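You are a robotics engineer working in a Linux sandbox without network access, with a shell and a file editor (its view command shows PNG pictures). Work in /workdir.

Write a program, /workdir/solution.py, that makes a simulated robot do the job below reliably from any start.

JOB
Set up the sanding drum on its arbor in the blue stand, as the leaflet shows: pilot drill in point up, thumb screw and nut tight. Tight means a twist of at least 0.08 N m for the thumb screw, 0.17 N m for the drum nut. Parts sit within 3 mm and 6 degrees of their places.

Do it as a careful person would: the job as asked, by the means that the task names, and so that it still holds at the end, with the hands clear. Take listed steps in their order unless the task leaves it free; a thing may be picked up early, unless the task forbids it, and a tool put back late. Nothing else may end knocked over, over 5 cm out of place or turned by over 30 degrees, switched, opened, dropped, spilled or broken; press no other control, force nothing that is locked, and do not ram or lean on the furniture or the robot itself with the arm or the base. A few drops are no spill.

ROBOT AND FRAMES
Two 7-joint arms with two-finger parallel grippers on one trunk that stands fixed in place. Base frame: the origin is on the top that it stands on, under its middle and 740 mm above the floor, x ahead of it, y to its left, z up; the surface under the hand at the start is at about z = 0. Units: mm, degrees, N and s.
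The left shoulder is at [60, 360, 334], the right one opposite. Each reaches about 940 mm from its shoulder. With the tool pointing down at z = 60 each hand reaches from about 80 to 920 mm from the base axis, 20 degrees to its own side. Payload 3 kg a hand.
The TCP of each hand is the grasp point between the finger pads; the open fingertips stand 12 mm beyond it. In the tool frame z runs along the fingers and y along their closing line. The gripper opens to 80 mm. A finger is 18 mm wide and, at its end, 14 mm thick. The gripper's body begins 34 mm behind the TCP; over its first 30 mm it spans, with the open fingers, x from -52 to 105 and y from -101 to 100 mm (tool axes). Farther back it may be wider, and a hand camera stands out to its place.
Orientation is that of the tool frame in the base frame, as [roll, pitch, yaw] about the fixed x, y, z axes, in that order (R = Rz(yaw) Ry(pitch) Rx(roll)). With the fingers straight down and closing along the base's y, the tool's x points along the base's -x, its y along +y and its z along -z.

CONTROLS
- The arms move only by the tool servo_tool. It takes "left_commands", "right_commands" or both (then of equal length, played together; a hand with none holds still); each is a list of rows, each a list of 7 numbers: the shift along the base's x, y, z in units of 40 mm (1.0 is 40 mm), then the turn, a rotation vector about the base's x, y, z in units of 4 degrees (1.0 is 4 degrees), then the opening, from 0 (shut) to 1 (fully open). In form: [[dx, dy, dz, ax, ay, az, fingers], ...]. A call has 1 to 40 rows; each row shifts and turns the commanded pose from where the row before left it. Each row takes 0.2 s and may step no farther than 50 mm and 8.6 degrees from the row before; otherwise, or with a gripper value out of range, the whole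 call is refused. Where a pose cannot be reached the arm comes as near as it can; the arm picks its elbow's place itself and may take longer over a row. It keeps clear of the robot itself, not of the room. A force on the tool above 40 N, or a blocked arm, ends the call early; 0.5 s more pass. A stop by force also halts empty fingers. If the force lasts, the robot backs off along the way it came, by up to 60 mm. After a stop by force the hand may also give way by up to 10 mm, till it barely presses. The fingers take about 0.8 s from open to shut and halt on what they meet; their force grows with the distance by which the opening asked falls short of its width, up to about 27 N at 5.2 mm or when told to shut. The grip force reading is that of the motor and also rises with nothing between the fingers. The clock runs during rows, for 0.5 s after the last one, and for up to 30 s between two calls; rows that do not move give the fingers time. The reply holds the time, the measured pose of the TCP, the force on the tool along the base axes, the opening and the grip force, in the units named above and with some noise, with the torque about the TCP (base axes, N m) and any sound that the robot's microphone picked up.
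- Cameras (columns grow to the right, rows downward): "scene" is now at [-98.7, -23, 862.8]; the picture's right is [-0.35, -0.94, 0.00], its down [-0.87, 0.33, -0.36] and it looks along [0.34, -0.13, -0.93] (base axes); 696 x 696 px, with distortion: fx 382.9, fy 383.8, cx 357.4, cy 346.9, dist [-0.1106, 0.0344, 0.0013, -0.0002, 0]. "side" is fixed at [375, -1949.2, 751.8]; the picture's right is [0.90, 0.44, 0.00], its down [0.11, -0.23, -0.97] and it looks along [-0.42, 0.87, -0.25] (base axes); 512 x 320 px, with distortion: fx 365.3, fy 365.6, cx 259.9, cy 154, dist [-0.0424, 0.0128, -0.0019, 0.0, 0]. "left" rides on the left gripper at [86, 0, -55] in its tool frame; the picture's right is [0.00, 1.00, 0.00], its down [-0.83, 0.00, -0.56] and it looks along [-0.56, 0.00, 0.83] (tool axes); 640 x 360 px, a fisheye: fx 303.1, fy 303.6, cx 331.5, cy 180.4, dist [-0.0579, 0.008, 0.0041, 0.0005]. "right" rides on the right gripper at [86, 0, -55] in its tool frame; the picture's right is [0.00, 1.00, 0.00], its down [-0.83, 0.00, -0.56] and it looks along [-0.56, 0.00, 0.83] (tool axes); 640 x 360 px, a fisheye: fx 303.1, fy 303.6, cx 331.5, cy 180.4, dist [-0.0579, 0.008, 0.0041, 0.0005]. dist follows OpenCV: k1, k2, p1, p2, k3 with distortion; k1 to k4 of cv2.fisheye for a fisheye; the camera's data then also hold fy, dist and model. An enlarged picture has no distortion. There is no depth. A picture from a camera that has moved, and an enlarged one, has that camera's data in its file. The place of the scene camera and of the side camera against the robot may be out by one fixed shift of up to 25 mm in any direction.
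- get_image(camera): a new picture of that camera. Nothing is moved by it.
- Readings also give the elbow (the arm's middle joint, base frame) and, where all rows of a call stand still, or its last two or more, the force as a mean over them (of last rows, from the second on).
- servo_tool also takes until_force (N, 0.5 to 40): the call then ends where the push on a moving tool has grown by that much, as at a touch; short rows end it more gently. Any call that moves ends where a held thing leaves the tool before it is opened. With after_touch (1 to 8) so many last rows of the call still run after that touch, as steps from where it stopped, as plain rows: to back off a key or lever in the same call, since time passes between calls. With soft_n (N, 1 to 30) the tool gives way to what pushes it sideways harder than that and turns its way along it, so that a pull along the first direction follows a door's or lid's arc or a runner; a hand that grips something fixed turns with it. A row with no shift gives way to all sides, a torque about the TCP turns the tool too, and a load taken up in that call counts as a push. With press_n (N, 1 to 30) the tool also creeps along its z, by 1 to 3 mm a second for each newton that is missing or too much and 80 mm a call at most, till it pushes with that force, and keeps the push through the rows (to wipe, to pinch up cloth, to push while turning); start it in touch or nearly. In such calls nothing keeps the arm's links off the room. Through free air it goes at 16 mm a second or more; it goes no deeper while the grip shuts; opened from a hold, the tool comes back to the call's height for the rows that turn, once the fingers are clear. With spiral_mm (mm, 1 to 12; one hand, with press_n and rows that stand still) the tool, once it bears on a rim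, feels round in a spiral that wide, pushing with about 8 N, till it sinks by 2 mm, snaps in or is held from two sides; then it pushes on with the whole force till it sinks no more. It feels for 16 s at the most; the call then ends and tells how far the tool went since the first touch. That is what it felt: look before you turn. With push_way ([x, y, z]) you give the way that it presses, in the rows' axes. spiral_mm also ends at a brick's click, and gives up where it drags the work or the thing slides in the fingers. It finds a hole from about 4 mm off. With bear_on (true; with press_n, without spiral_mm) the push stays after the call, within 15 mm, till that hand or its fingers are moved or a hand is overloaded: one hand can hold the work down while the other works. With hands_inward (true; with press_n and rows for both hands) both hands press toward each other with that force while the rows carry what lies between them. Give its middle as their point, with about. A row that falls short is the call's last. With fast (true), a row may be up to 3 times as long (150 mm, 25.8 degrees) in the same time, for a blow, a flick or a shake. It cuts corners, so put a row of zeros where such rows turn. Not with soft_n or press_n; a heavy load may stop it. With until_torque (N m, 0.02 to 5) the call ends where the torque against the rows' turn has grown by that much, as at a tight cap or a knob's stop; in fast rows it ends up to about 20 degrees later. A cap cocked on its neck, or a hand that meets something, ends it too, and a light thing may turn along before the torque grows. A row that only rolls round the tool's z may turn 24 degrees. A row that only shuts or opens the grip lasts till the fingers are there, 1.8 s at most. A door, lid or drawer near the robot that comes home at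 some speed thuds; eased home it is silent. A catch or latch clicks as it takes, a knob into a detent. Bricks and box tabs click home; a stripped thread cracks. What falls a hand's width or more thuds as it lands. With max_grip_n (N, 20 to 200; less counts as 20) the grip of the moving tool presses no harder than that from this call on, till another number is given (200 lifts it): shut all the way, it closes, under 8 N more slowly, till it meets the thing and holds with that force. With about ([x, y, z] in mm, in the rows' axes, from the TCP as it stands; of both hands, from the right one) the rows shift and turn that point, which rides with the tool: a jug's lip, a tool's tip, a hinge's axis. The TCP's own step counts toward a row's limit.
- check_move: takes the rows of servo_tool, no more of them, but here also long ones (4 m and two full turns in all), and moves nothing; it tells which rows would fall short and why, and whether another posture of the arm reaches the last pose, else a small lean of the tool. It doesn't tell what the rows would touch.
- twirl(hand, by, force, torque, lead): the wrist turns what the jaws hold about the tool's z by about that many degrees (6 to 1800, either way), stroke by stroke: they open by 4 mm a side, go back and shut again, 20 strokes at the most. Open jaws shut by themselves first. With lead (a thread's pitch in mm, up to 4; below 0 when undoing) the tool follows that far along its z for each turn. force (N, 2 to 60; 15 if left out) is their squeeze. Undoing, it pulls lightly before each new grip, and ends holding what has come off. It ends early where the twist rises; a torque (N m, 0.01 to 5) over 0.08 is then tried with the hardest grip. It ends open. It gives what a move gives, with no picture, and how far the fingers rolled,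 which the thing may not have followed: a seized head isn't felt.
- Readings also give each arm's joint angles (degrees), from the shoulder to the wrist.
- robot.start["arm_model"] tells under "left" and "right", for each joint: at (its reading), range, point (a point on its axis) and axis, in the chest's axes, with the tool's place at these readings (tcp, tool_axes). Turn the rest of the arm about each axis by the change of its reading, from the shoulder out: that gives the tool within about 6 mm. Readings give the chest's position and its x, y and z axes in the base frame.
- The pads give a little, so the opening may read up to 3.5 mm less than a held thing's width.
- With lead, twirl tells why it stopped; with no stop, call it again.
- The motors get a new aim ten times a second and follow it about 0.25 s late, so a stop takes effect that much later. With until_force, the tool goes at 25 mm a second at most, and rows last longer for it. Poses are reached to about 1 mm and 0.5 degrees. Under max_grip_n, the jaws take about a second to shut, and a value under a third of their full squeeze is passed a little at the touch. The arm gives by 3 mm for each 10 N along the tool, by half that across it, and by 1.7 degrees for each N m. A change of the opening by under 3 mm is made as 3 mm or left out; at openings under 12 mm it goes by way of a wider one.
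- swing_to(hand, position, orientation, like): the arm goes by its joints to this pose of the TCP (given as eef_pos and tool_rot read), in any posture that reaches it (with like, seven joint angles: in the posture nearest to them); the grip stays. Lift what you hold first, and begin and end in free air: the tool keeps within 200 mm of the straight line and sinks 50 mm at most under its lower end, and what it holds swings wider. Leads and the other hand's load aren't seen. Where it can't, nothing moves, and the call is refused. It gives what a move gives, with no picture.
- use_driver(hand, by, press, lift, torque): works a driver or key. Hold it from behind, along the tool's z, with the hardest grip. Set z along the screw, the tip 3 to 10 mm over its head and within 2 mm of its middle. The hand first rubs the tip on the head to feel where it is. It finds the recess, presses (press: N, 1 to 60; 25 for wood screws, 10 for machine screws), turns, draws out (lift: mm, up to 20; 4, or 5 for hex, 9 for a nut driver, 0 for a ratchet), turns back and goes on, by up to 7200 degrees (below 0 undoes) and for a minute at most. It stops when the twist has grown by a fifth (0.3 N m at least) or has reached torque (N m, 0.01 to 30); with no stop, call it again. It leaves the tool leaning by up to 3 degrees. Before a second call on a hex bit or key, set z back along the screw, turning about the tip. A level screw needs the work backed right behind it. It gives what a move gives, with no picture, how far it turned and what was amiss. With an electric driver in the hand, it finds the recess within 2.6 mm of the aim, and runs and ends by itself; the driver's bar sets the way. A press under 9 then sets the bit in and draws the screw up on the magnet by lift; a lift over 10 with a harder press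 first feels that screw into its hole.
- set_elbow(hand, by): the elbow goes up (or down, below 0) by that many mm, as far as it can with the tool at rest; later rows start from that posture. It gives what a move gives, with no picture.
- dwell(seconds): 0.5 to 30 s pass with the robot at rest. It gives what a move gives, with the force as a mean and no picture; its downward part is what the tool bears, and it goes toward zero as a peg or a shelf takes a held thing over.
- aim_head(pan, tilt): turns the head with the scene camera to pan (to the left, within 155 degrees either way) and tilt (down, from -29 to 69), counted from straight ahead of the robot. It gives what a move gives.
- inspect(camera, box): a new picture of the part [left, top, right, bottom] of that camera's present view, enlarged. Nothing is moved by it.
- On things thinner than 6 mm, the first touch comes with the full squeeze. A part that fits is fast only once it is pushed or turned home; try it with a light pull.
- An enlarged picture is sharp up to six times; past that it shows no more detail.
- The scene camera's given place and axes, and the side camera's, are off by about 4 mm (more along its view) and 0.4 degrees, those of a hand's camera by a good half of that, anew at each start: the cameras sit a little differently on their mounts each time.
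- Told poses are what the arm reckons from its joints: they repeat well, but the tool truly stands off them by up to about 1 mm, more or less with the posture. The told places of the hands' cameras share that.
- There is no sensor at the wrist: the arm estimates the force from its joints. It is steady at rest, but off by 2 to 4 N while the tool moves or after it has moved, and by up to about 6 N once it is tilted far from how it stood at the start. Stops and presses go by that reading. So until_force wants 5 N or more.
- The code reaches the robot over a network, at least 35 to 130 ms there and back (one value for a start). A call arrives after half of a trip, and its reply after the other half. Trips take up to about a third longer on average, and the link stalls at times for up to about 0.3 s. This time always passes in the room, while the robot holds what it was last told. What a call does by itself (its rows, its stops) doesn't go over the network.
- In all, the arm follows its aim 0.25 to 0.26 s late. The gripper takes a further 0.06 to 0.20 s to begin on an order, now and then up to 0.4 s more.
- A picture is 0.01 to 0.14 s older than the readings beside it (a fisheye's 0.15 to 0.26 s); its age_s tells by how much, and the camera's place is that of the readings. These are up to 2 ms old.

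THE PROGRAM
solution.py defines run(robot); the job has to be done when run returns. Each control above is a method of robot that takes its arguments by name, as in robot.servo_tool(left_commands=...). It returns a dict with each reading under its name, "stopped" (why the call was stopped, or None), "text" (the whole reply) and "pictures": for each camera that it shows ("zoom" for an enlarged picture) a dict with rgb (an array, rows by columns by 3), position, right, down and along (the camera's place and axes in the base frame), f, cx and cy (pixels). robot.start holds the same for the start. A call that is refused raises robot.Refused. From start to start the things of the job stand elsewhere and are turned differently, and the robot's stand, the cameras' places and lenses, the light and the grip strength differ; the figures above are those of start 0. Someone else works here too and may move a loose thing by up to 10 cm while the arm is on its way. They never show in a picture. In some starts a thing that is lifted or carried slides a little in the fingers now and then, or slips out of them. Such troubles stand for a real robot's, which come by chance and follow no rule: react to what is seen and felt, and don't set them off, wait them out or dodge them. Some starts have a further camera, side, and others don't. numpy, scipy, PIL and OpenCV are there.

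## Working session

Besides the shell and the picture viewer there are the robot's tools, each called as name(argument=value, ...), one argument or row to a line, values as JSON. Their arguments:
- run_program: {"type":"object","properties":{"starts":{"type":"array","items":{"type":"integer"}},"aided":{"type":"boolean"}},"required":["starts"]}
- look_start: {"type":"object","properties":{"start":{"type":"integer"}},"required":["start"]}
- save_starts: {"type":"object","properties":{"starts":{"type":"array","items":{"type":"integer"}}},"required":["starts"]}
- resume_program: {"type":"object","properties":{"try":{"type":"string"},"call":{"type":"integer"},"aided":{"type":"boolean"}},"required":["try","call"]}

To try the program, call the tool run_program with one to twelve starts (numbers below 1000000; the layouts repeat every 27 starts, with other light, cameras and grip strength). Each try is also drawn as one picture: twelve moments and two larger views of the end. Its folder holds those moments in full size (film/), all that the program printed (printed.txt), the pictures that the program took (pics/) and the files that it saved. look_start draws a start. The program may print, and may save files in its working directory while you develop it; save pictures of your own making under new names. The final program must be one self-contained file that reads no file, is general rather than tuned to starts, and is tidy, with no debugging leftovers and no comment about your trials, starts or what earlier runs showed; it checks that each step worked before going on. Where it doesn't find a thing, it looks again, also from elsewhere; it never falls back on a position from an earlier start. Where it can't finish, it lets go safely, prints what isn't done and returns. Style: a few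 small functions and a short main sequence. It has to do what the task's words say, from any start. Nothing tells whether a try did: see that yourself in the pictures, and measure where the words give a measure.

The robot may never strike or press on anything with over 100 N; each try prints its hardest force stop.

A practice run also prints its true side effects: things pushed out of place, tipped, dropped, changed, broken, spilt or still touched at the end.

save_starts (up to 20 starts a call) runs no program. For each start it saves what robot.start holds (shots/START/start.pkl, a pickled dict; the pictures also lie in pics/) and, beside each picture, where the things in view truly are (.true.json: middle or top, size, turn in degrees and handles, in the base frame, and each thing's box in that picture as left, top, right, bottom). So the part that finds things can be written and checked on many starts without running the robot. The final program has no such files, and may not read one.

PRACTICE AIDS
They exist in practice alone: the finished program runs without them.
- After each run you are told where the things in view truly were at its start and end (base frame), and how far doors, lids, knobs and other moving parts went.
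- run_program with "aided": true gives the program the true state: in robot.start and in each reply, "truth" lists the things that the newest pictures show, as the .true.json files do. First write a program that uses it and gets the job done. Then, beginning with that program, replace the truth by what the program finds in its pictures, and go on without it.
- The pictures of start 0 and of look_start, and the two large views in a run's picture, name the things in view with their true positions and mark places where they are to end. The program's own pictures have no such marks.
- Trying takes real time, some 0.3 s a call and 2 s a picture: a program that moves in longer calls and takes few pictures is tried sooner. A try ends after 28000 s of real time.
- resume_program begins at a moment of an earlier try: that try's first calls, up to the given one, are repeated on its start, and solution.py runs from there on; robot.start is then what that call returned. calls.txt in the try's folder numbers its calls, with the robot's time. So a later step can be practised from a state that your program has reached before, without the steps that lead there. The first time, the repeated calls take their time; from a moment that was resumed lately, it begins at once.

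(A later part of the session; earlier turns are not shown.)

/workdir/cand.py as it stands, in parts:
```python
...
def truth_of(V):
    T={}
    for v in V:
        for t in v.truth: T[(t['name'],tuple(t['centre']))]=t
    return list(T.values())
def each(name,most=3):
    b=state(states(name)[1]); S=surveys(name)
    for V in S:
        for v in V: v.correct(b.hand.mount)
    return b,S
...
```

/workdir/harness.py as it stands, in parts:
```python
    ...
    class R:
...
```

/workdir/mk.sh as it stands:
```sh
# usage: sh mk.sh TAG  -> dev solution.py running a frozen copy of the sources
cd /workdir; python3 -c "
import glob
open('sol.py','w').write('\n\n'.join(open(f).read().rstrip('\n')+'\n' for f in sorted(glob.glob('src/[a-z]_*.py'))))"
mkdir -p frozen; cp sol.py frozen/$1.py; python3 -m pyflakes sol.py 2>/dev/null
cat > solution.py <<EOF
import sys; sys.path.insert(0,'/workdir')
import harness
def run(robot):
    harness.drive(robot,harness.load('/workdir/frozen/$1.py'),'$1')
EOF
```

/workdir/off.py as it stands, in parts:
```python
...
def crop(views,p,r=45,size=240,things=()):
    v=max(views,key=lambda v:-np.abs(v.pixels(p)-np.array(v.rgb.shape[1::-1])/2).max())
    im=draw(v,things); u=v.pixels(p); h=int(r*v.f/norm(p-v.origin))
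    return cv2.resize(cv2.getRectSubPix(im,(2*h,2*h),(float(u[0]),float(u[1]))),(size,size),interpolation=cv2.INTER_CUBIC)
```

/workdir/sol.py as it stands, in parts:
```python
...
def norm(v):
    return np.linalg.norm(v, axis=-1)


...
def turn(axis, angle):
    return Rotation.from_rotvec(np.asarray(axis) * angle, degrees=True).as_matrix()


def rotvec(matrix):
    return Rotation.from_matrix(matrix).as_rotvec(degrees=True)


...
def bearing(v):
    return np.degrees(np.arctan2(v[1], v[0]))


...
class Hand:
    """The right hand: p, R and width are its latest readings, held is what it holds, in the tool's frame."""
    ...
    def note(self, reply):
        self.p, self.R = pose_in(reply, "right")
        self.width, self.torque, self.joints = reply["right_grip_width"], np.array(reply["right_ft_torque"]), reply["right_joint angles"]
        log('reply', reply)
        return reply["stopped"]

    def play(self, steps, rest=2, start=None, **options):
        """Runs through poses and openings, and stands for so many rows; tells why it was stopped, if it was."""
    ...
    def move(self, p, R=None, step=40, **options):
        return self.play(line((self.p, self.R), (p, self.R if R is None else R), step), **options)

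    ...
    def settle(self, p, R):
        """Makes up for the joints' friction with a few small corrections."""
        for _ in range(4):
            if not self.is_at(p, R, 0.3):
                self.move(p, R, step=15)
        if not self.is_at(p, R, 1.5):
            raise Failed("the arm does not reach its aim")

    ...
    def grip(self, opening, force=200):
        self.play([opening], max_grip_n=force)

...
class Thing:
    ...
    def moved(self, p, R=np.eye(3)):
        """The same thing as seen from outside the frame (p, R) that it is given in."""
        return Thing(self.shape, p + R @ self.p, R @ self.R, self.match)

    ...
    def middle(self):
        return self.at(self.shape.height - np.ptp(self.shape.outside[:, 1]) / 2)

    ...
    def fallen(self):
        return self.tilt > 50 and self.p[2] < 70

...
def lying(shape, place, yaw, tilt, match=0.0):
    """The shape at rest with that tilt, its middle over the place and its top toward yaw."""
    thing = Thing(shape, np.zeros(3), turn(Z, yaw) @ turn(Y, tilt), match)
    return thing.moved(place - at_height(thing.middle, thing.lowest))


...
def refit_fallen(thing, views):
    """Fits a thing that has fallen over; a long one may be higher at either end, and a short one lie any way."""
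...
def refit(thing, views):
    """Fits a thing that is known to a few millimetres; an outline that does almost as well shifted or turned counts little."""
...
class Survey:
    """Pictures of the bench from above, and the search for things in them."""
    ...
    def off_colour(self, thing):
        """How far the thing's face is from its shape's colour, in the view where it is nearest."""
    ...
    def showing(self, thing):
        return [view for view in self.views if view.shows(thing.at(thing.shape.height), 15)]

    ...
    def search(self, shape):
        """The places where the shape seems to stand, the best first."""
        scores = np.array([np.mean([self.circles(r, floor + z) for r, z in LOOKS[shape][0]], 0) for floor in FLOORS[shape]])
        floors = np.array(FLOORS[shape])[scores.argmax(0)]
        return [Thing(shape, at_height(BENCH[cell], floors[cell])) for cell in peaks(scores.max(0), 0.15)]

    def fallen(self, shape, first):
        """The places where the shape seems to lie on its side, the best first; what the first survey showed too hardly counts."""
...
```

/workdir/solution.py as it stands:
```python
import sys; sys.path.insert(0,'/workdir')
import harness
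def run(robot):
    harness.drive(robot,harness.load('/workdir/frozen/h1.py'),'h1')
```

View /workdir/v/a.png

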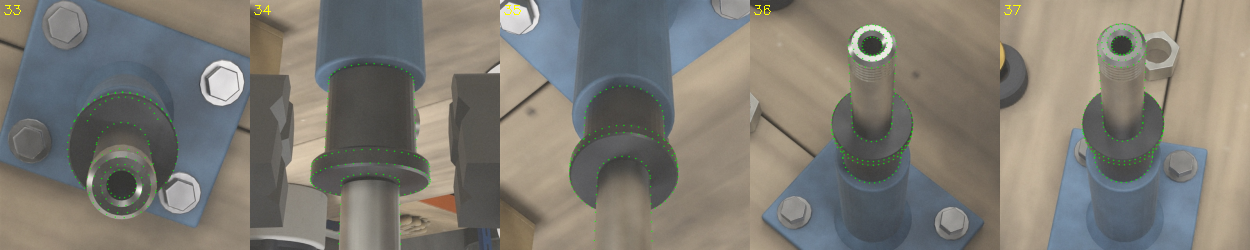

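```bash
cd /workdir && cat > /tmp/t.py <<'EOF'
from cand import *
b,S=each('h1_x395'); print(len(S)); first=Survey(S[0]); ims=[]
P=np.array([454,-525,12.])
for k in (len(S)-1,len(S)-2,len(S)-3):
    s=Survey(S[k]); T=[t for t in truth_of(S[k]) if t['name']=='drum nut']; print([(t['centre'],t['tilt'],t['yaw']) for t in T])
    G=s.fallen(NUT,first); print([(g.middle.round(),round(g.match,2)) for g in G[:4]],[(r,round(g.match,2)) for r,g in enumerate(G) if norm(g.middle-P)<15])
    g=lying(NUT,P*[1,1,0],-41,90); g=min(G+[g.moved(14*Z)],key=lambda g:norm(g.middle-P)); t=refit(g,s.showing(g)); t2=refit_fallen(g,s.showing(g)); print(t.middle,t.tilt,bearing(t.R[:,2]),t.match,t2.match,s.off_colour(t),len(s.showing(g)))
    ims+=[crop(S[k],P,30,220),crop(S[k],P,30,220,[t])]
cv2.imwrite('v/a.png',np.hstack(ims))
EOF
cp /tmp/t.py t.py; python3 t.py; grep -n -B9 -A1 -E "PRINT.*(reach|in the fingers' way)" logs/h1_x395.txt | cut -c1-190 | grep -v -E "plan|found" | head -40
```

```text
17
[([454.0, -525.0, 12.0], 90, -41.0)]
[(array([419., 399.,  12.]), np.float64(0.7)), (array([505., 303.,  12.]), np.float64(0.66)), (array([582., 334.,  12.]), np.float64(0.59)), (array([ 756., -667.,   12.]), np.float64(0.56))] []
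[ 445.02 -506.23   13.77] 104.85710029869266 178.88881005661878 0.14452192578516918 0.7928967603679277 0.0313585507042828 3
[([454.0, -525.0, 12.0], 90, -41.0)]
[(array([435., 306.,  12.]), np.float64(0.5)), (array([ 636., -344.,   12.]), np.float64(0.46)), (array([502., 297.,  12.]), np.float64(0.41)), (array([434., 148.,  12.]), np.float64(0.41))] [(10, np.float64(0.37)), (33, np.float64(0.27))]
[ 445.59 -506.96   15.56] 99.97646138318795 177.17063975595346 0.07873196988472628 0.7238811625828057 0.03250293747453264 2
[([454.0, -525.0, 12.0], 90, -41.0)]
[(array([686., 369.,  12.]), np.float64(0.71)), (array([763., 397.,  12.]), np.float64(0.69)), (array([715., 381.,  12.]), np.float64(0.65)), (array([641., 116.,  12.]), np.float64(0.57))] [(30, np.float64(0.39))]
[ 447.43 -503.07   13.42] 83.43011176859694 -0.9760422135112293 0.1368689464772209 0.8049552859245596 0.03550164986107103 2
75-339s c168 v50 last look <screw [204.7 -39.2  22. ] t0.7 m0.70 err[-0.4  0.7 -0. ] T(t0 y90)> 0.89 [-0.4   0.45 -0.  ]
76-346s c173 v50 short 0.20 F [0.9 0.5 1.6] M [-0.25 -0.02  0.24]
77-347s c174 v50 gripped 16.50 [ 0.06  0.   26.7 ]
78-347s c175 v51 in hand <screw [205.  -39.4  22. ] t0.7 m0.70 err[-0.2  0.5  0. ] T(t0 y90)> change 0.37 [ 0.04  0.3  -0.07] 0.37 0.53 0.53 w 16.50 TRUE[ 0.6 -0.1 14.7]
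79-350s c176 v51 place risks 5.25 260 3
80-358s c179 v51 short [2.13 1.16 4.77] [-0.08  0.1   0.18] [-22.89 27.48 0 163.67 112.18 85.77 0.73] F [ 0.5 -2.2  2. ] M [-0.26  0.01  0.04] [-10.10 26.90 -10.30 163.60 70.70 91.20 -1.00]
81-358s c180 v52 in hand <screw [ 256.5 -211.9  102.2] t90.2 m0.58 y-90 err[-0.6  0.1  0.1] T(t90 y178)> change 1.05 [ 0.27 -0.35  0.77] 0.12 0.58 0.58 w 16.50 TRUE[ 0.3  0.3 15.4]
82-358s c181 v53 holder <hole [ 254.7 -184.9   96.9] t90.0 m0.59 y-90 err[-0.3  0.1 -0.1] T(t0 y-90)> [ 0.02 -0.   -0.12]
83:362s c186 v53 PRINT Trying again: the arm does not reach its aim
84-371s c190 v54 in hand <screw [204.7 -38.3  72.1] t0.7 m0.52 err[-0.3  0.5  0.1] T(t0 y90)> change 1.03 [-0.62  0.55 -0.28] 0.44 0.52 0.52 w 16.50 TRUE[ 0.2 -0.1 15.3]
--
180-803s c417 v82 confirm <washer [ 254.5 -184.6  113. ] t0.1 m0.65 err[-0.5  0.4 -1.5] T(t0 y115)> [-0.08  0.29 -0.49]
181-803s c417 v82 STEP mount rubber ring 61.50
182-813s c423 v84 examined <ring [ 286.7 -266.2   -0.5] t0.1 m0.68 err[-0.3 -0.2 -0.5] T(t0 y-37)>
184-828s c428 v85 last look <ring [ 286.5 -266.1    0. ] t0.0 m0.42 err[-0.5 -0.1  0. ] T(t0 y-37)> 0.64 [-0.38  0.05  0.  ]
185-835s c433 v85 stopped stopped in row 6 (right hand): the force on the tool changed by as much as  [ 289.8 -266.7   22.2] F [-0.8 -1.7  0.5] M [ 0.11 -0.14  0.05]
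186-835s c433 v85 short 5.38 F [-0.8 -1.7  0.5] M [ 0.11 -0.14  0.05]
187-836s c434 v85 stopped stopped in row 4 (right hand): the force on the tool changed by as much as  [ 289.9 -266.8   22.2] F [ 0.2 -1.   0.1] M [0.06 0.02 0.14]
188-836s c434 v85 short 5.44 F [ 0.2 -1.   0.1] M [0.06 0.02 0.14]
189:836s c434 v85 PRINT Trying again: something is in the fingers' way at the rubber ring
--
218-1027s c537 v113 confirm <ring [ 254.9 -184.4  128.4] t0.3 m0.35 err[-0.1  0.6 -0.6] T(t0 y126)> [ 0.21  0.42 -0.13]
219-1027s c537 v113 STEP mount rubber ring 85.50
220-1034s c541 v115 examined <ring [ 287.  -266.4   -0. ] t0.5 m0.68 err[-0.1 -0.4 -0. ] T(t0 y-37)>
222-1050s c546 v116 last look <ring [ 286.6 -266.1    0. ] t0.0 m0.45 err[-0.4 -0.1  0. ] T(t0 y-37)> 0.66 [-0.32  0.24  0.  ]
223-1053s c548 v116 stopped stopped in row 6 (right hand): the force on the tool changed by as much as  [ 290.2 -266.4   22. ] F [ 0.7 -1.8 -0.1] M [0.21 0.1  0.01]
224-1053s c548 v116 short 5.23 F [ 0.7 -1.8 -0.1] M [0.21 0.1  0.01]
225-1054s c549 v116 stopped stopped in row 4 (right hand): the force on the tool changed by as much as  [ 289.7 -266.5   22.3] F [ 0.2 -1.9  0.1] M [ 0.11 -0.03 -0.02]
226-1054s c549 v116 short 5.46 F [ 0.2 -1.9  0.1] M [ 0.11 -0.03 -0.02]
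227:1054s c549 v116 PRINT Trying again: something is in the fingers' way at the rubber ring
```

View /workdir/v/a.png

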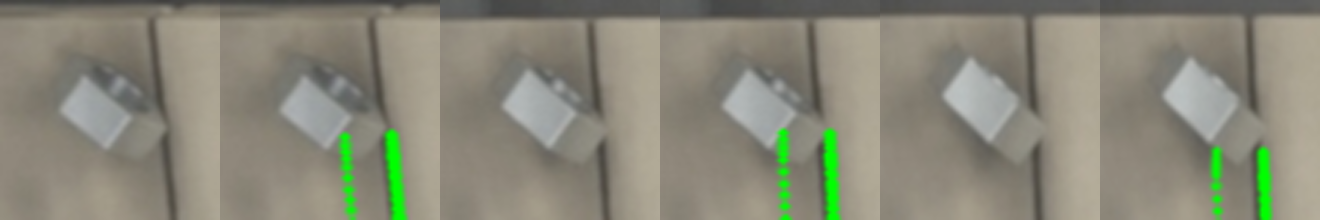

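```bash
cd /workdir && sed -n '154,163p' runs/050_start31/calls.txt | cut -c1-260; grep -E " c15[3-9] " logs/h1_x480.txt | cut -c1-200; grep -B7 -A2 "left the tool" logs/h1_x395.txt logs/h1_14.txt logs/h1_x331.txt | grep -v -E "found|PRINT|plan|short" | cut -d: -f2- | cut -c1-200 | sed 's/logs.h1_//'
```

```text
154 368.4 s inspect
155 370.2 s servo_tool
156 372.5 s servo_tool
157 376.2 s swing_to
158 377.7 s servo_tool
159 381.3 s servo_tool
160 382.3 s servo_tool
161 387.4 s swing_to
162 389.0 s servo_tool
163 389.1 s inspect
368s c153 v48 gripped 32.30 [-8.82  0.   13.64]
368s c154 v49 in hand <washer [301.  -41.2  11. ] t10.8 m0.76 err[ 0.2 -0.1 -0.5] T(t11 y-76)> change 0.32 [ 0.33 -0.15  0.01] 0.04 0.69 0.69 w 32.30 TRUE[-7.9  0.2 11.9]
372s c157 v49 SOUND heard: thud
376s c157 v49 PRINT Trying again: stopped (right hand): the held thing left the tool; the commanded pose is now the measured one
376s c158 v49 SOUND heard: thud
381s c159 v49 STEP clear_the_stand
x395.txt-1323s c696 v155 last look <nut [ 317.5 -360.6    0. ] t0.0 m0.66 err[-0.5  0.4 -0.5] T(t0 y174)> 0.85 [-0.42  0.28  0.  ]
x395.txt-1332s c702 v155 gripped 23.20 [-5.78  0.   17.04]
x395.txt-1332s c703 v156 in hand <nut [ 317.7 -360.7   -0. ] t0.0 m0.66 err[-0.3  0.3 -0.5] T(t0 y174)> change 0.65 [-0.45  0.42  0.72] 0.38 0.59 0.62 w 23.20 TRUE[-3.4 -0.4 11.5]
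x395.txt-1334s c704 v156 place risks 0.79 70 5
 thud
1337s c705 v156 stopped stopped in row 9 (right hand): the held thing left the tool; the commanded  [ 358.9 -360.5  296.8] F [ 0.5 -1.3 -0.6] M [0.16 0.09 0.05]
x395.txt-1381s c731 v170 confirm <nut [ 255.2 -184.9  152.3] t0.6 m0.26 err[-198.7  340.2  145.8] T(t90 y-41)> [ 0.55 -0.04 -3.23]
--
14.txt-1062s c565 v108 STEP mount drum nut 100.50
14.txt-1073s c571 v110 examined <nut [ 178.2 -220.9   -0.7] t1.3 m0.77 err[ 0.3 -1.  -1.2] T(t0 y134)>
14.txt-1087s c576 v111 last look <nut [ 178.4 -220.9    0. ] t0.0 m0.66 err[ 0.4 -0.9 -0.5] T(t0 y134)> 0.87 [-0.22  0.29  0.  ]
14.txt-1094s c581 v111 gripped 23.10 [-10.71   0.    14.64]
14.txt-1094s c582 v112 in hand <nut [ 178.6 -221.    -0. ] t0.0 m0.66 err[ 0.6 -1.  -0.5] T(t0 y127)> change 0.92 [-0.02  0.25 -0.83] 0.59 0.52 0.50 w 23.10 TRUE[-7.7  0.4  9.3]
1096s c583 v112 stopped stopped in row 6 (right hand): the held thing left the tool; the commanded  [ 176.7 -194.7   47. ] F [ 0.2 -3.8 -2.1] M [ 0.15 -0.11  0.03]
14.txt-1135s c611 v126 examined <nut [ 175.6 -198.1   -1.4] t1.7 m0.78 err[-0.2 -1.1 -1.9] T(t0 y124)>
--
x331.txt-1006s c504 v106 examined <washer [ 459.  -410.5    0.2] t0.3 m0.80 err[ 0.   0.5 -0.3] T(t0 y93)>
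x331.txt-1013s c507 v107 last look <washer [ 458.9 -410.4    0. ] t0.0 m0.75 err[-0.1  0.6 -0.5] T(t0 y93)> 0.95 [-0.15 -0.03  0.  ]
 the force on the tool changed by as much as  [ 458.1 -409.8   13.8] F [-1.5 -0.2  0.8] M [-0.11 -0.21  0.03]
x331.txt-1023s c514 v107 gripped 32.20 [-3.84  0.   14.55]
x331.txt-1023s c515 v108 in hand <washer [ 459.  -410.2   -0. ] t0.0 m0.75 err[ 1.  -0.2 -0.5] T(t0 y91)> change 1.00 [0.83 0.43 0.22] 0.54 0.66 0.66 w 32.20 TRUE[-2.5 -0.  12.8]
1025s c516 v108 stopped stopped in row 2 (right hand): the held thing left the tool; the commanded  [ 457.7 -409.8   33.1] F [-1.7 -0.4 -0.5] M [-0.02 -0.22 -0.06]
```

```bash
cd /workdir && cat > cf.py <<'EOF'
import re,glob,sys,collections,numpy as np
D=collections.defaultdict(list)
for f in [f for t in sys.argv[1:] for f in glob.glob(f'logs/{t}_*.txt')]:
    for l in open(f):
        if ' STEP mount' in l: step=' '.join(l.split()[5:7])
        m=re.search(r' v(\d+) confirm <(\w+) .*? m(-?[\d.]+).*?err\[(.*?)\].*> \[(.*?)\]',l)
        if m:
            e=np.array(m[4].split(),float); d=np.array(m[5].split(),float)
            D[step,np.linalg.norm(e)<3.5].append((float(m[3]),round(d[2],1),f[5:-4]+':'+m[1]))
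for k in sorted(D):
    v=sorted(D[k],reverse=not k[1]); print(k,len(v),' '.join(f'{a}/{b}'+(f'({c})' if i<2 else '') for i,(a,b,c) in enumerate(v[:7])))
EOF
python3 cf.py g1 h1; sed -n '/STEP mount brass/,$p' logs/h1_x480.txt | grep -E "PRINT|confirm|pressed|examined|STEP" | cut -c1-150 | head -24
```

```text
('brass washer', np.False_) 6 0.19/0.6(h1_x480:209) 0.17/1.3(h1_x480:151) 0.17/1.2 0.17/-1.2 0.16/1.0 0.15/1.0
('brass washer', np.True_) 14 0.57/2.1(h1_16:95) 0.58/-0.3(h1_8:115) 0.59/-0.3 0.6/2.1 0.61/0.7 0.61/0.8 0.61/1.9
('drum nut', np.False_) 24 0.28/-3.6(h1_x395:346) 0.28/-3.6(h1_x395:202) 0.28/-3.9 0.28/-4.8 0.27/-3.6 0.27/-3.6 0.27/-3.8
('drum nut', np.True_) 32 0.48/-0.7(g1_2:107) 0.5/4.3(g1_2:103) 0.53/0.4 0.54/-3.0 0.54/-2.9 0.54/-2.7 0.54/0.2
('pilot drill', np.False_) 1 0.08/0.0(g1_11:73)
('pilot drill', np.True_) 16 0.19/0.0(h1_11:45) 0.23/0.0(g1_12:38) 0.24/0.0 0.26/0.0 0.26/0.0 0.26/0.0 0.27/0.0
('rubber ring', np.True_) 42 0.27/0.3(h1_x331:96) 0.28/0.7(g1_12:70) 0.29/-0.4 0.29/1.7 0.3/0.6 0.31/-0.6 0.31/-0.2
('sanding arbor', np.True_) 19 0.5/0.3(g1_12:29) 0.55/-0.0(g1_11:64) 0.56/-0.3 0.57/-0.5 0.57/-0.3 0.58/0.1 0.61/-0.0
('sanding sleeve', np.True_) 13 0.57/0.3(g1_12:86) 0.6/1.4(h1_16:85) 0.61/-0.6 0.61/-0.1 0.63/-0.0 0.64/-0.8 0.65/0.0
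('thumb screw', np.False_) 1 0.06/14.0(h1_11:124)
('thumb screw', np.True_) 17 0.6/0.6(g1_12:46) 0.6/0.9(g1_15:52) 0.61/0.5 0.63/0.7 0.63/0.7 0.65/1.0 0.66/0.8
('wide washer', np.False_) 15 0.13/37.4(g1_16:169) 0.13/36.7(g1_16:141) 0.12/37.3 0.12/36.7 0.12/36.6 0.11/50.4 0.11/50.1
('wide washer', np.True_) 14 0.47/1.8(h1_16:53) 0.5/-0.2(h1_8:58) 0.5/0.4 0.53/0.5 0.56/-0.1 0.59/-0.3 0.59/0.3
1263s c637 v147 STEP mount brass washer 97.50
1263s c637 v147 PRINT Trying again: no brass washer was found
1272s c643 v149 confirm <washer [305.9 -85.  153.7] t0.9 m0.17 err[2261.9  -30.   878.2] T(t90 y-176)> [0.89 0.03 1.23]
1289s c649 v149 pressed -0.11
1290s c650 v149 pressed 0.60
1299s c655 v151 confirm <washer [305.8 -84.9 153.8] t0.9 m0.17 err[2261.8  -29.9  878.3] T(t90 y-176)> [0.77 0.1  1.26]
1334s c677 v165 examined <washer [412.1 312.3   2.7] t60.6 m0.11 y90 err[2368.1  368.6  726.5] T(t90 y-176)>
1334s c677 v165 PRINT Trying again: the brass washer is not where it was seen
1389s c703 v179 examined <washer [414.6 308.1  19.7] t90.4 m0.18 y91 err[2370.6  364.6  742.6] T(t90 y-176)>
1389s c703 v179 PRINT Trying again: the brass washer is not where it was seen
1413s c723 v191 PRINT Trying again: no brass washer was found
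1440s c729 v193 confirm <washer [305.5 -85.  153.5] t0.6 m0.15 err[2261.5  -30.   878. ] T(t90 y-176)> [0.52 0.02 0.96]
1461s c737 v193 pressed -0.21
1462s c738 v193 pressed -0.15
1471s c743 v195 confirm <washer [305.2 -85.1 153.5] t0.6 m0.16 err[2261.2  -30.1  878. ] T(t90 y-176)> [ 0.17 -0.1   0.97]
1486s c761 v207 PRINT Trying again: no brass washer was found
1507s c767 v209 confirm <washer [307.7 -86.9 153.1] t1.5 m0.19 err[2263.7  -31.9  877.6] T(t90 y-176)> [ 2.7  -1.89  0.56]
1507s c767 v209 STEP mount drum nut 100.50
1515s c771 v211 examined <nut [ 396.4 -367.3    0. ] t1.3 m0.62 err[ 0.4  0.5 -0.5] T(t0 y-129)>
1785s c880 v217 confirm <nut [305.  -85.  152.5] t0.4 m0.54 err[ 0. -0. -0.] T(t0 y-145)> [-0.02  0.02 -3.02]
1798s c885 v217 PRINT Trying again: the arm does not reach its aim
1810s c891 v219 confirm <nut [305.2 -85.3 152.6] t0.4 m0.54 err[ 0.2 -0.2  0.1] T(t0 y-145)> [ 0.19 -0.22 -2.89]
1826s c897 v219 pressed 10.00
1828s c898 v219 pressed 10.05
```

```bash
cd /workdir && for l in h1_16 h1_x395 h1_8 h1_x331 g1_9; do echo $l $(grep " stand <" logs/$l.txt | sed 's/.*> //'); grep confirm logs/$l.txt | head -12| sed -E 's/.*<(\w+) .*err\[(.*)\] T.*> \[(.*)\]/\1 \2 \3/' | awk '{printf "%s e%s d%s; ",$1,$4,$7}'; echo; done; python3 summ.py h1 0; grep -h " stroke " logs/h1_16.txt logs/h1_x331.txt logs/h1_14.txt | awk '{printf "%s%s ", ($5==0?"\n":""), $9}'
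```

```text
h1_16 [-3.33 0.09 5.73 -0.25 -0.29 -0. ]
arbor e1.3 d1.27; drill e0. d0.; screw e1.3 d1.03; washer e0.8 d1.85; ring e0.8 d1.33; ring e1.3 d1.81; ring e1.2 d1.68; sleeve e0.9 d1.39; washer e1.1 d2.09; washer e1.1 d2.09; washer e0.9 d1.88; nut e1.6 d1.57; 
h1_x395 [-1.12 0.57 -3.33 0.14 -0.01 -0.01]
arbor e-0.6 d-0.59; drill e0. d0.01; screw e-0.5 d0.34; washer e-1.5 d-0.49; ring e-0.7 d-0.22; ring e-0.6 d-0.13; ring e-0.8 d-0.33; sleeve e-1.2 d-0.7; washer e-0.8 d0.19; nut e145.8 d-3.23; nut e145.3 d-3.71; nut e145.4 d-3.56; 
h1_8 [-0.33 1.4 1.92 -0.19 -0.08 -0.01]
arbor e-0.7 d-0.72; drill e0. d0.; screw e-0.7 d1.17; washer e-1.2 d-0.18; ring e-1.1 d-0.57; ring e-1. d-0.48; ring e-0.8 d-0.31; sleeve e-1.3 d-0.81; washer e-9.2 d-1.2; washer e-1.3 d-0.29; nut e-0.9 d-0.88; 
h1_x331 [ 1.37 0.41 1.65 0.11 -0.06 -0.01]
arbor e0.1 d0.14; drill e0. d0.; screw e0. d0.84; washer e-0.6 d0.41; ring e-0. d0.49; ring e0. d0.53; ring e-0.2 d0.33; sleeve e-0.5 d-0.01; washer e-0.5 d0.52; nut e0.2 d0.21; 
g1_9 [-1.17 2.23 -0.88 -0.02 -0.01 -0.03]
arbor e0. d0.04; drill e0. d0.; screw e-0.2 d0.7; washer e-0.4 d0.6; ring e-0.3 d0.24; ring e-0.7 d-0.16; ring e-0.3 d0.23; sleeve e-0.9 d-0.37; washer e-0.7 d0.26; nut e0.3 d0.28; 
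h1_8 DONE 1281s strokes 36 spirals 6 refused 0
h1_11 NOT DONE 2210s strokes 70 spirals 13 refused 0
h1_14 DONE 1356s strokes 42 spirals 2 refused 0
h1_16 DONE 1153s strokes 39 spirals 3 refused 0
h1_x331 DONE 1524s strokes 51 spirals 4 refused 0
h1_x395 NOT DONE 2215s strokes 31 spirals 2 refused 0
h1_x480 DONE 2485s strokes 45 spirals 1 refused 0

0.01 0.08 -0.07 -0.02 0.05 0.04 0.02 0.01 -0.16 0.14 0.04 -0.16 -0.02 -0.03 0.11 0.25 0.37 0.02 0.19 0.28 0.20 0.39 0.22 0.20 0.36 0.31 
0.12 0.12 0.01 0.03 -0.15 -0.15 0.04 0.02 0.00 0.10 -0.15 0.10 0.31 
0.04 -0.01 -0.00 0.02 0.00 0.02 -0.01 -0.03 -0.00 -0.05 0.04 -0.01 0.01 0.15 0.11 0.11 0.22 0.17 0.07 0.13 0.22 0.15 0.11 
0.02 -0.07 0.03 -0.01 -0.02 -0.04 0.00 0.00 -0.01 0.08 0.01 0.11 0.09 0.00 -0.02 -0.03 -0.02 0.03 0.51 0.58 0.37 0.18 -0.03 0.49 0.44 0.27 -0.04 0.43 
-0.00 -0.00 0.01 -0.00 -0.01 0.02 -0.02 -0.03 0.03 -0.01 0.02 -0.00 -0.00 0.01 0.04 0.13 0.07 0.06 0.10 0.07 0.06 0.07 0.10 0.05 0.05 0.05 0.09 0.11 0.12 0.06 0.06 
-0.01 0.05 0.04 0.06 -0.05 0.00 0.03 -0.02 0.04 0.00 0.22 
```

```bash
cd /workdir && for f in logs/tw_x304*.txt; do echo $f; cut -c1-170 $f | grep -v -E "in hand|STEP|END|FINAL|last look|plan" | tail -22; done; ls runs | tail -12; cat res.sh
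```

```text
logs/tw_x304.txt
logs/tw_x304b.txt
logs/tw_x304bb.txt
046_start8
046_start9
047_start14
048_start14
049_start14
050_start11
050_start14
050_start16
050_start31
050_start34
050_start40
050_start8
# usage: sh res.sh TAG STATE 'python statements using sol, bench'
sh /workdir/mk.sh $1
cat > /workdir/solution.py <<EOF
import sys; sys.path.insert(0,'/workdir')
import harness, numpy as np
def run(robot):
    sol=harness.load('/workdir/frozen/$1.py')
    def main(r):
        bench=harness.restore(r,sol,'/workdir/logs/$2.state'); hand=bench.hand
        g=vars(sol); g.update(bench=bench,hand=hand,robot=r)
        exec('''$3''',g)
    harness.drive(robot,sol,'$1',main)
EOF
```

```bash
cd /workdir && grep -E " stroke (1|30) |STEP mount (thumb|wide)" logs/h1_14.txt | head -4 | cut -c1-120; ls logs/h1_14_c*; cat dev.sh; cat > x_tw.py <<'EOF'
hand=Hand(robot); R0,p0=hand.R,hand.p; axis=-R0[:,2]
print('start',hand.width,hand.joints)
def pose(a): return (p0,turn(axis,a)@R0)
def ang(): return rotvec(hand.R@R0.T)@axis
def tq(): return round(float(hand.torque@axis),2)
hand.opening=26
def stroke(T,shut=True,step=7.5):
    hand.move(*pose(50)); hand.move(*pose(40)); hand.play([0 if shut else 26],rest=2,max_grip_n=40); a=tq()
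    poses=[pose(x) for x in np.arange(40-step,-0.1,-step)]
    s=hand.play(poses,rest=0,**({'until_torque':T} if T else {})); b=tq(); w=ang(); hand.grip(26)
    print('shut' if shut else 'open',T,step,'STOP' if s else '-',a,b,tq(),round(w,1),round(ang(),1))
for shut in (False,True):
    for T in (None,0.1,0.15,0.2,0.3,0.45):
        stroke(T,shut,8)
stroke(None,True,20); stroke(None,True,20); stroke(None,True,2)
EOF
sh dev.sh tw x_tw.py
```

```text
223s c113 v37 STEP mount thumb screw 42
284s c146 v43 stroke 1 30 -40 twist -0.00 False [-0.43 -1.74  0.07]
518s c262 v43 stroke 30 30 -40 twist 0.06 False [-0.24 -1.44 -0.66]
534s c270 v45 STEP mount wide washer 58.50
logs/h1_14_c113.state
logs/h1_14_c270.state
logs/h1_14_c354.state
logs/h1_14_c395.state
logs/h1_14_c43.state
logs/h1_14_c440.state
logs/h1_14_c484.state
logs/h1_14_c5.state
logs/h1_14_c527.state
logs/h1_14_c565.state
logs/h1_14_c79.state
# usage: sh dev.sh TAG FILE : run FILE's statements in sol's namespace (robot, L, save())
sh /workdir/mk.sh $1; cp $2 /workdir/frozen/$1_dev.py
cat > /workdir/solution.py <<EOT
import sys; sys.path.insert(0,'/workdir')
import harness, numpy as np
def run(robot):
    sol=harness.load('/workdir/frozen/$1.py')
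    def main(r):
        g=vars(sol); g.update(robot=r, L=harness.layout(robot), harness=harness, sol=sol)
        exec(open('/workdir/frozen/$1_dev.py').read(),g)
    harness.drive(robot,sol,'$1',main)
EOT
```

resume_program(
  try="050_start14",
  call=262,
  aided=true,
)

```text
start 14: the program ran to its end; ended at 644 s after 77 calls; force stops 0; side effects: none; picture: runs/051_start14/film.png
truly, at the start (base frame, mm): sanding arbor middle [154.0, 114.0, 55.0], turned -36.0 degrees; pilot drill middle [255.0, 110.0, 59.0], turned 90.0 degrees; wide washer middle [466.0, 123.0, 2.0], turned 87.0 degrees; rubber ring middle [172.0, -294.0, 6.0], turned -23.0 degrees; rubber ring middle [250.0, -232.0, 6.0], turned 26.0 degrees; rubber ring middle [308.0, -303.0, 6.0], turned -135.0 degrees; sanding sleeve middle [153.0, -72.0, 18.0], turned 130.0 degrees; brass washer middle [340.0, -147.0, 6.0], turned 81.0 degrees; thumb screw middle [255.0, 60.0, 34.0], turned 90.0 degrees; drum nut middle [178.0, -220.0, 6.0], turned 134.0 degrees; leaflet middle [549.0, -148.0, 133.0], turned -80.0 degrees; spur plate middle [392.0, 340.0, 14.0], turned -90.0 degrees; inner plate middle [305.0, 340.0, 14.0], turned -90.0 degrees; lock collar middle [415.0, 467.0, 6.0], turned 90.0 degrees
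truly, at the end (base frame, mm): sanding arbor middle [305.0, -85.0, 110.0], turned -90.0 degrees; pilot drill middle [305.0, -85.0, 144.0], turned 94.0 degrees; wide washer middle [466.0, 123.0, 2.0], turned 87.0 degrees; rubber ring middle [172.0, -294.0, 6.0], turned -23.0 degrees; rubber ring middle [250.0, -232.0, 6.0], turned 26.0 degrees; rubber ring middle [308.0, -303.0, 6.0], turned -135.0 degrees; sanding sleeve middle [153.0, -72.0, 18.0], turned 130.0 degrees; brass washer middle [340.0, -147.0, 6.0], turned 81.0 degrees; thumb screw middle [305.0, -101.0, 97.0], turned 180.0 degrees; drum nut middle [178.0, -220.0, 6.0], turned 134.0 degrees; leaflet middle [549.0, -148.0, 133.0], turned -80.0 degrees; pin link middle [215.0, 810.0, 29.0], turned -90.0 degrees; chain roller middle [200.0, 671.0, 13.0], turned 90.0 degrees; bush link middle [305.0, 810.0, 17.0], turned -90.0 degrees; chain roller middle [200.0, 607.0, 13.0], turned 90.0 degrees
start 26.5 [7.7, 27.7, 0.5, 159.1, 98.4, 90.6, 33.1]
open None 8 - -0.13 -0.09 -0.09 0.0 0.1
open 0.1 8 - -0.1 -0.07 -0.07 0.0 0.2
open 0.15 8 - -0.02 -0.1 -0.1 -0.3 -0.1
open 0.2 8 - -0.13 -0.13 -0.12 -0.0 -0.0
open 0.3 8 - -0.16 -0.15 -0.16 -0.3 -0.1
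open 0.45 8 - -0.09 -0.1 -0.1 -0.5 -0.2
shut None 8 - -0.04 0.07 -0.04 0.2 -0.1
shut 0.1 8 STOP -0.06 -0.09 -0.01 37.5 37.9
shut 0.15 8 STOP -0.1 -0.28 -0.25 16.6 16.9
shut 0.2 8 - -0.03 -0.04 -0.15 0.2 0.2
shut 0.3 8 - -0.06 0.02 -0.1 0.4 0.4
shut 0.45 8 - 0.06 0.05 -0.01 0.1 -0.1
shut None 20 - -0.07 0.06 -0.02 0.2 0.2
shut None 20 - -0.11 -0.0 -0.05 -0.0 -0.0
shut None 2 - -0.08 -0.06 -0.17 0.4 -0.3
/workdir/logs/tw_x304bbb
```

```bash
cd /workdir && cat > x_tw.py <<'EOF'
hand=Hand(robot); R0,p0=hand.R,hand.p; axis=-R0[:,2]
def pose(a,d=0): return (p0-d*axis,turn(axis,a)@R0)
def ang(): return rotvec(hand.R@R0.T)@axis
def tq(): return float(hand.torque@axis)
hand.opening=26
def stroke(F,d=0,T=None,rest=2):
    hand.move(*pose(40,d)); hand.play([0],rest=rest,max_grip_n=F); r=robot.dwell(seconds=0.5)
    s=hand.play([pose(x,d) for x in np.arange(32,-0.1,-8)],rest=0,**({'until_torque':T} if T else {})); b=tq(); hand.grip(26,F)
    return r['right_finger_force'],r['right_grip_width'],round(b-tq(),2),bool(s)
for F,d in ((20,0),(40,0),(200,0),(200,1),(200,-3)):
    print(F,d,[stroke(F,d) for _ in range(4)])
for T in (.15,.15,.2,.2,.25): print(T,stroke(200,0,T))
EOF
sh dev.sh tw x_tw.py
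```

```text
(no output)
```

resume_program(
  try="050_start14",
  call=262,
  aided=true,
)

```text
start 14: the program ran to its end; ended at 712 s after 127 calls; force stops 0; side effects: none; picture: runs/052_start14/film.png
truly, at the start (base frame, mm): sanding arbor middle [154.0, 114.0, 55.0], turned -36.0 degrees; pilot drill middle [255.0, 110.0, 59.0], turned 90.0 degrees; wide washer middle [466.0, 123.0, 2.0], turned 87.0 degrees; rubber ring middle [172.0, -294.0, 6.0], turned -23.0 degrees; rubber ring middle [250.0, -232.0, 6.0], turned 26.0 degrees; rubber ring middle [308.0, -303.0, 6.0], turned -135.0 degrees; sanding sleeve middle [153.0, -72.0, 18.0], turned 130.0 degrees; brass washer middle [340.0, -147.0, 6.0], turned 81.0 degrees; thumb screw middle [255.0, 60.0, 34.0], turned 90.0 degrees; drum nut middle [178.0, -220.0, 6.0], turned 134.0 degrees; leaflet middle [549.0, -148.0, 133.0], turned -80.0 degrees; spur plate middle [392.0, 340.0, 14.0], turned -90.0 degrees; inner plate middle [305.0, 340.0, 14.0], turned -90.0 degrees; lock collar middle [415.0, 467.0, 6.0], turned 90.0 degrees
truly, at the end (base frame, mm): sanding arbor middle [305.0, -85.0, 110.0], turned -90.0 degrees; pilot drill middle [305.0, -85.0, 144.0], turned 93.0 degrees; wide washer middle [466.0, 123.0, 2.0], turned 87.0 degrees; rubber ring middle [172.0, -294.0, 6.0], turned -23.0 degrees; rubber ring middle [250.0, -232.0, 6.0], turned 26.0 degrees; sanding sleeve middle [153.0, -72.0, 18.0], turned 130.0 degrees; brass washer middle [340.0, -147.0, 6.0], turned 81.0 degrees; thumb screw middle [305.0, -101.0, 97.0], turned -180.0 degrees; drum nut middle [178.0, -220.0, 6.0], turned 134.0 degrees; leaflet middle [549.0, -148.0, 133.0], turned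 -80.0 degrees; pin link middle [215.0, 810.0, 29.0], turned -90.0 degrees; chain roller middle [200.0, 671.0, 13.0], turned 90.0 degrees; bush link middle [305.0, 810.0, 17.0], turned -90.0 degrees; chain roller middle [200.0, 607.0, 13.0], turned 90.0 degrees
20 0 [(21.1, 17.0, 0.04, False), (20.1, 17.0, 0.03, False), (19.2, 17.0, 0.05, False), (18.3, 17.3, 0.03, False)]
40 0 [(42.0, 16.7, 0.09, False), (42.0, 16.7, 0.11, False), (41.9, 16.7, 0.08, False), (41.8, 16.7, 0.09, False)]
200 0 [(42.2, 16.7, 0.11, False), (42.8, 16.7, 0.11, False), (41.7, 16.7, 0.07, False), (42.4, 16.7, 0.07, False)]
200 1 [(42.2, 16.7, 0.05, False), (41.6, 17.0, 0.05, False), (42.3, 16.7, 0.1, False), (41.8, 16.7, 0.08, False)]
200 -3 [(42.0, 16.7, 0.11, False), (41.7, 16.7, 0.11, False), (41.9, 16.7, 0.09, False), (41.9, 16.7, 0.11, False)]
0.15 (41.8, 16.7, -0.14, True)
0.15 (42.2, 16.7, -0.03, True)
0.2 (42.1, 16.7, 0.09, False)
0.2 (42.0, 16.7, -0.04, True)
0.25 (42.2, 16.7, -0.01, True)
/workdir/logs/tw_x304bbbb
```

```bash
cd /workdir && cat > x_tw.py <<'EOF'
hand=Hand(robot); R0,p0=hand.R,hand.p; axis=-R0[:,2]
hand.opening=26
for F in (20,200):
    hand.settle(p0,R0); hand.play([0],rest=2,max_grip_n=F); r=robot.dwell(seconds=0.5); f0=np.array(r['right_wrist_force'])@axis; out=[]
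    print(F,r['right_finger_force'])
    for k in range(1,8):
        r=robot.servo_tool(right_commands=[[*(axis*1.5/40),0,0,0,0]]); hand.note(r)
        out.append((round((hand.p-p0)@axis,1),round(np.array(r['right_wrist_force'])@axis-f0,1),hand.width))
        if r['stopped']: print(r['stopped'][:60]); break
    r=robot.dwell(seconds=2); out.append(round(np.array(r['right_wrist_force'])@axis-f0,1))
    hand.grip(26); r=robot.dwell(seconds=0.5); print([tuple(map(float,o)) if isinstance(o,tuple) else float(o) for o in out],np.array(r['right_wrist_force'])@axis-f0)
EOF
sh dev.sh tw x_tw.py; grep -E " stroke 2[3-6] " logs/h1_16.txt | head -4 | cut -c1-80
```

```text
462s c238 v43 stroke 23 30 -40 twist 0.20 False [-0.17 -1.25 -0.18]
470s c242 v43 stroke 24 30 -40 twist 0.36 False [-0.34 -0.95 -0.55]
478s c246 v43 stroke 25 30 -40 twist 0.31 False [-0.13 -0.66 -0.48]
```

resume_program(
  try="050_start14",
  call=262,
  aided=true,
)

```text
start 14: the program ran to its end; ended at 553 s after 30 calls; force stops 0; side effects: none; picture: runs/053_start14/film.png
truly, at the start (base frame, mm): sanding arbor middle [154.0, 114.0, 55.0], turned -36.0 degrees; pilot drill middle [255.0, 110.0, 59.0], turned 90.0 degrees; wide washer middle [466.0, 123.0, 2.0], turned 87.0 degrees; rubber ring middle [172.0, -294.0, 6.0], turned -23.0 degrees; rubber ring middle [250.0, -232.0, 6.0], turned 26.0 degrees; rubber ring middle [308.0, -303.0, 6.0], turned -135.0 degrees; sanding sleeve middle [153.0, -72.0, 18.0], turned 130.0 degrees; brass washer middle [340.0, -147.0, 6.0], turned 81.0 degrees; thumb screw middle [255.0, 60.0, 34.0], turned 90.0 degrees; drum nut middle [178.0, -220.0, 6.0], turned 134.0 degrees; leaflet middle [549.0, -148.0, 133.0], turned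 -80.0 degrees; spur plate middle [392.0, 340.0, 14.0], turned -90.0 degrees; inner plate middle [305.0, 340.0, 14.0], turned -90.0 degrees; lock collar middle [415.0, 467.0, 6.0], turned 90.0 degrees
truly, at the end (base frame, mm): sanding arbor middle [305.0, -85.0, 110.0], turned -90.0 degrees; pilot drill middle [305.0, -85.0, 144.0], turned 93.0 degrees; wide washer middle [466.0, 123.0, 2.0], turned 87.0 degrees; rubber ring middle [172.0, -294.0, 6.0], turned -23.0 degrees; rubber ring middle [250.0, -232.0, 6.0], turned 26.0 degrees; sanding sleeve middle [153.0, -72.0, 18.0], turned 130.0 degrees; brass washer middle [340.0, -147.0, 6.0], turned 81.0 degrees; thumb screw middle [305.0, -101.0, 97.0], turned 180.0 degrees; drum nut middle [178.0, -220.0, 6.0], turned 134.0 degrees; leaflet middle [549.0, -148.0, 133.0], turned -80.0 degrees; pin link middle [215.0, 810.0, 29.0], turned -90.0 degrees; chain roller middle [200.0, 671.0, 13.0], turned 90.0 degrees; bush link middle [305.0, 810.0, 17.0], turned -90.0 degrees; chain roller middle [200.0, 607.0, 13.0], turned 90.0 degrees
20 20.3
[(0.4, -4.2, 17.0), (0.5, -7.6, 17.0), (0.9, -9.5, 17.0), (1.9, -11.2, 17.0), (3.3, -11.4, 16.7), (5.5, -9.4, 16.7), (7.0, -9.3, 16.7), -0.7] -0.7956363241032536
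200 41.5
[(-0.4, -2.7, 16.7), (0.5, -6.2, 16.7), (1.0, -9.2, 16.7), (1.5, -11.9, 16.7), (2.0, -14.5, 16.7), (3.0, -14.2, 16.0), (3.4, -17.7, 16.0), -17.6] 0.40463074260606735
/workdir/logs/tw_x304bbbbb
```

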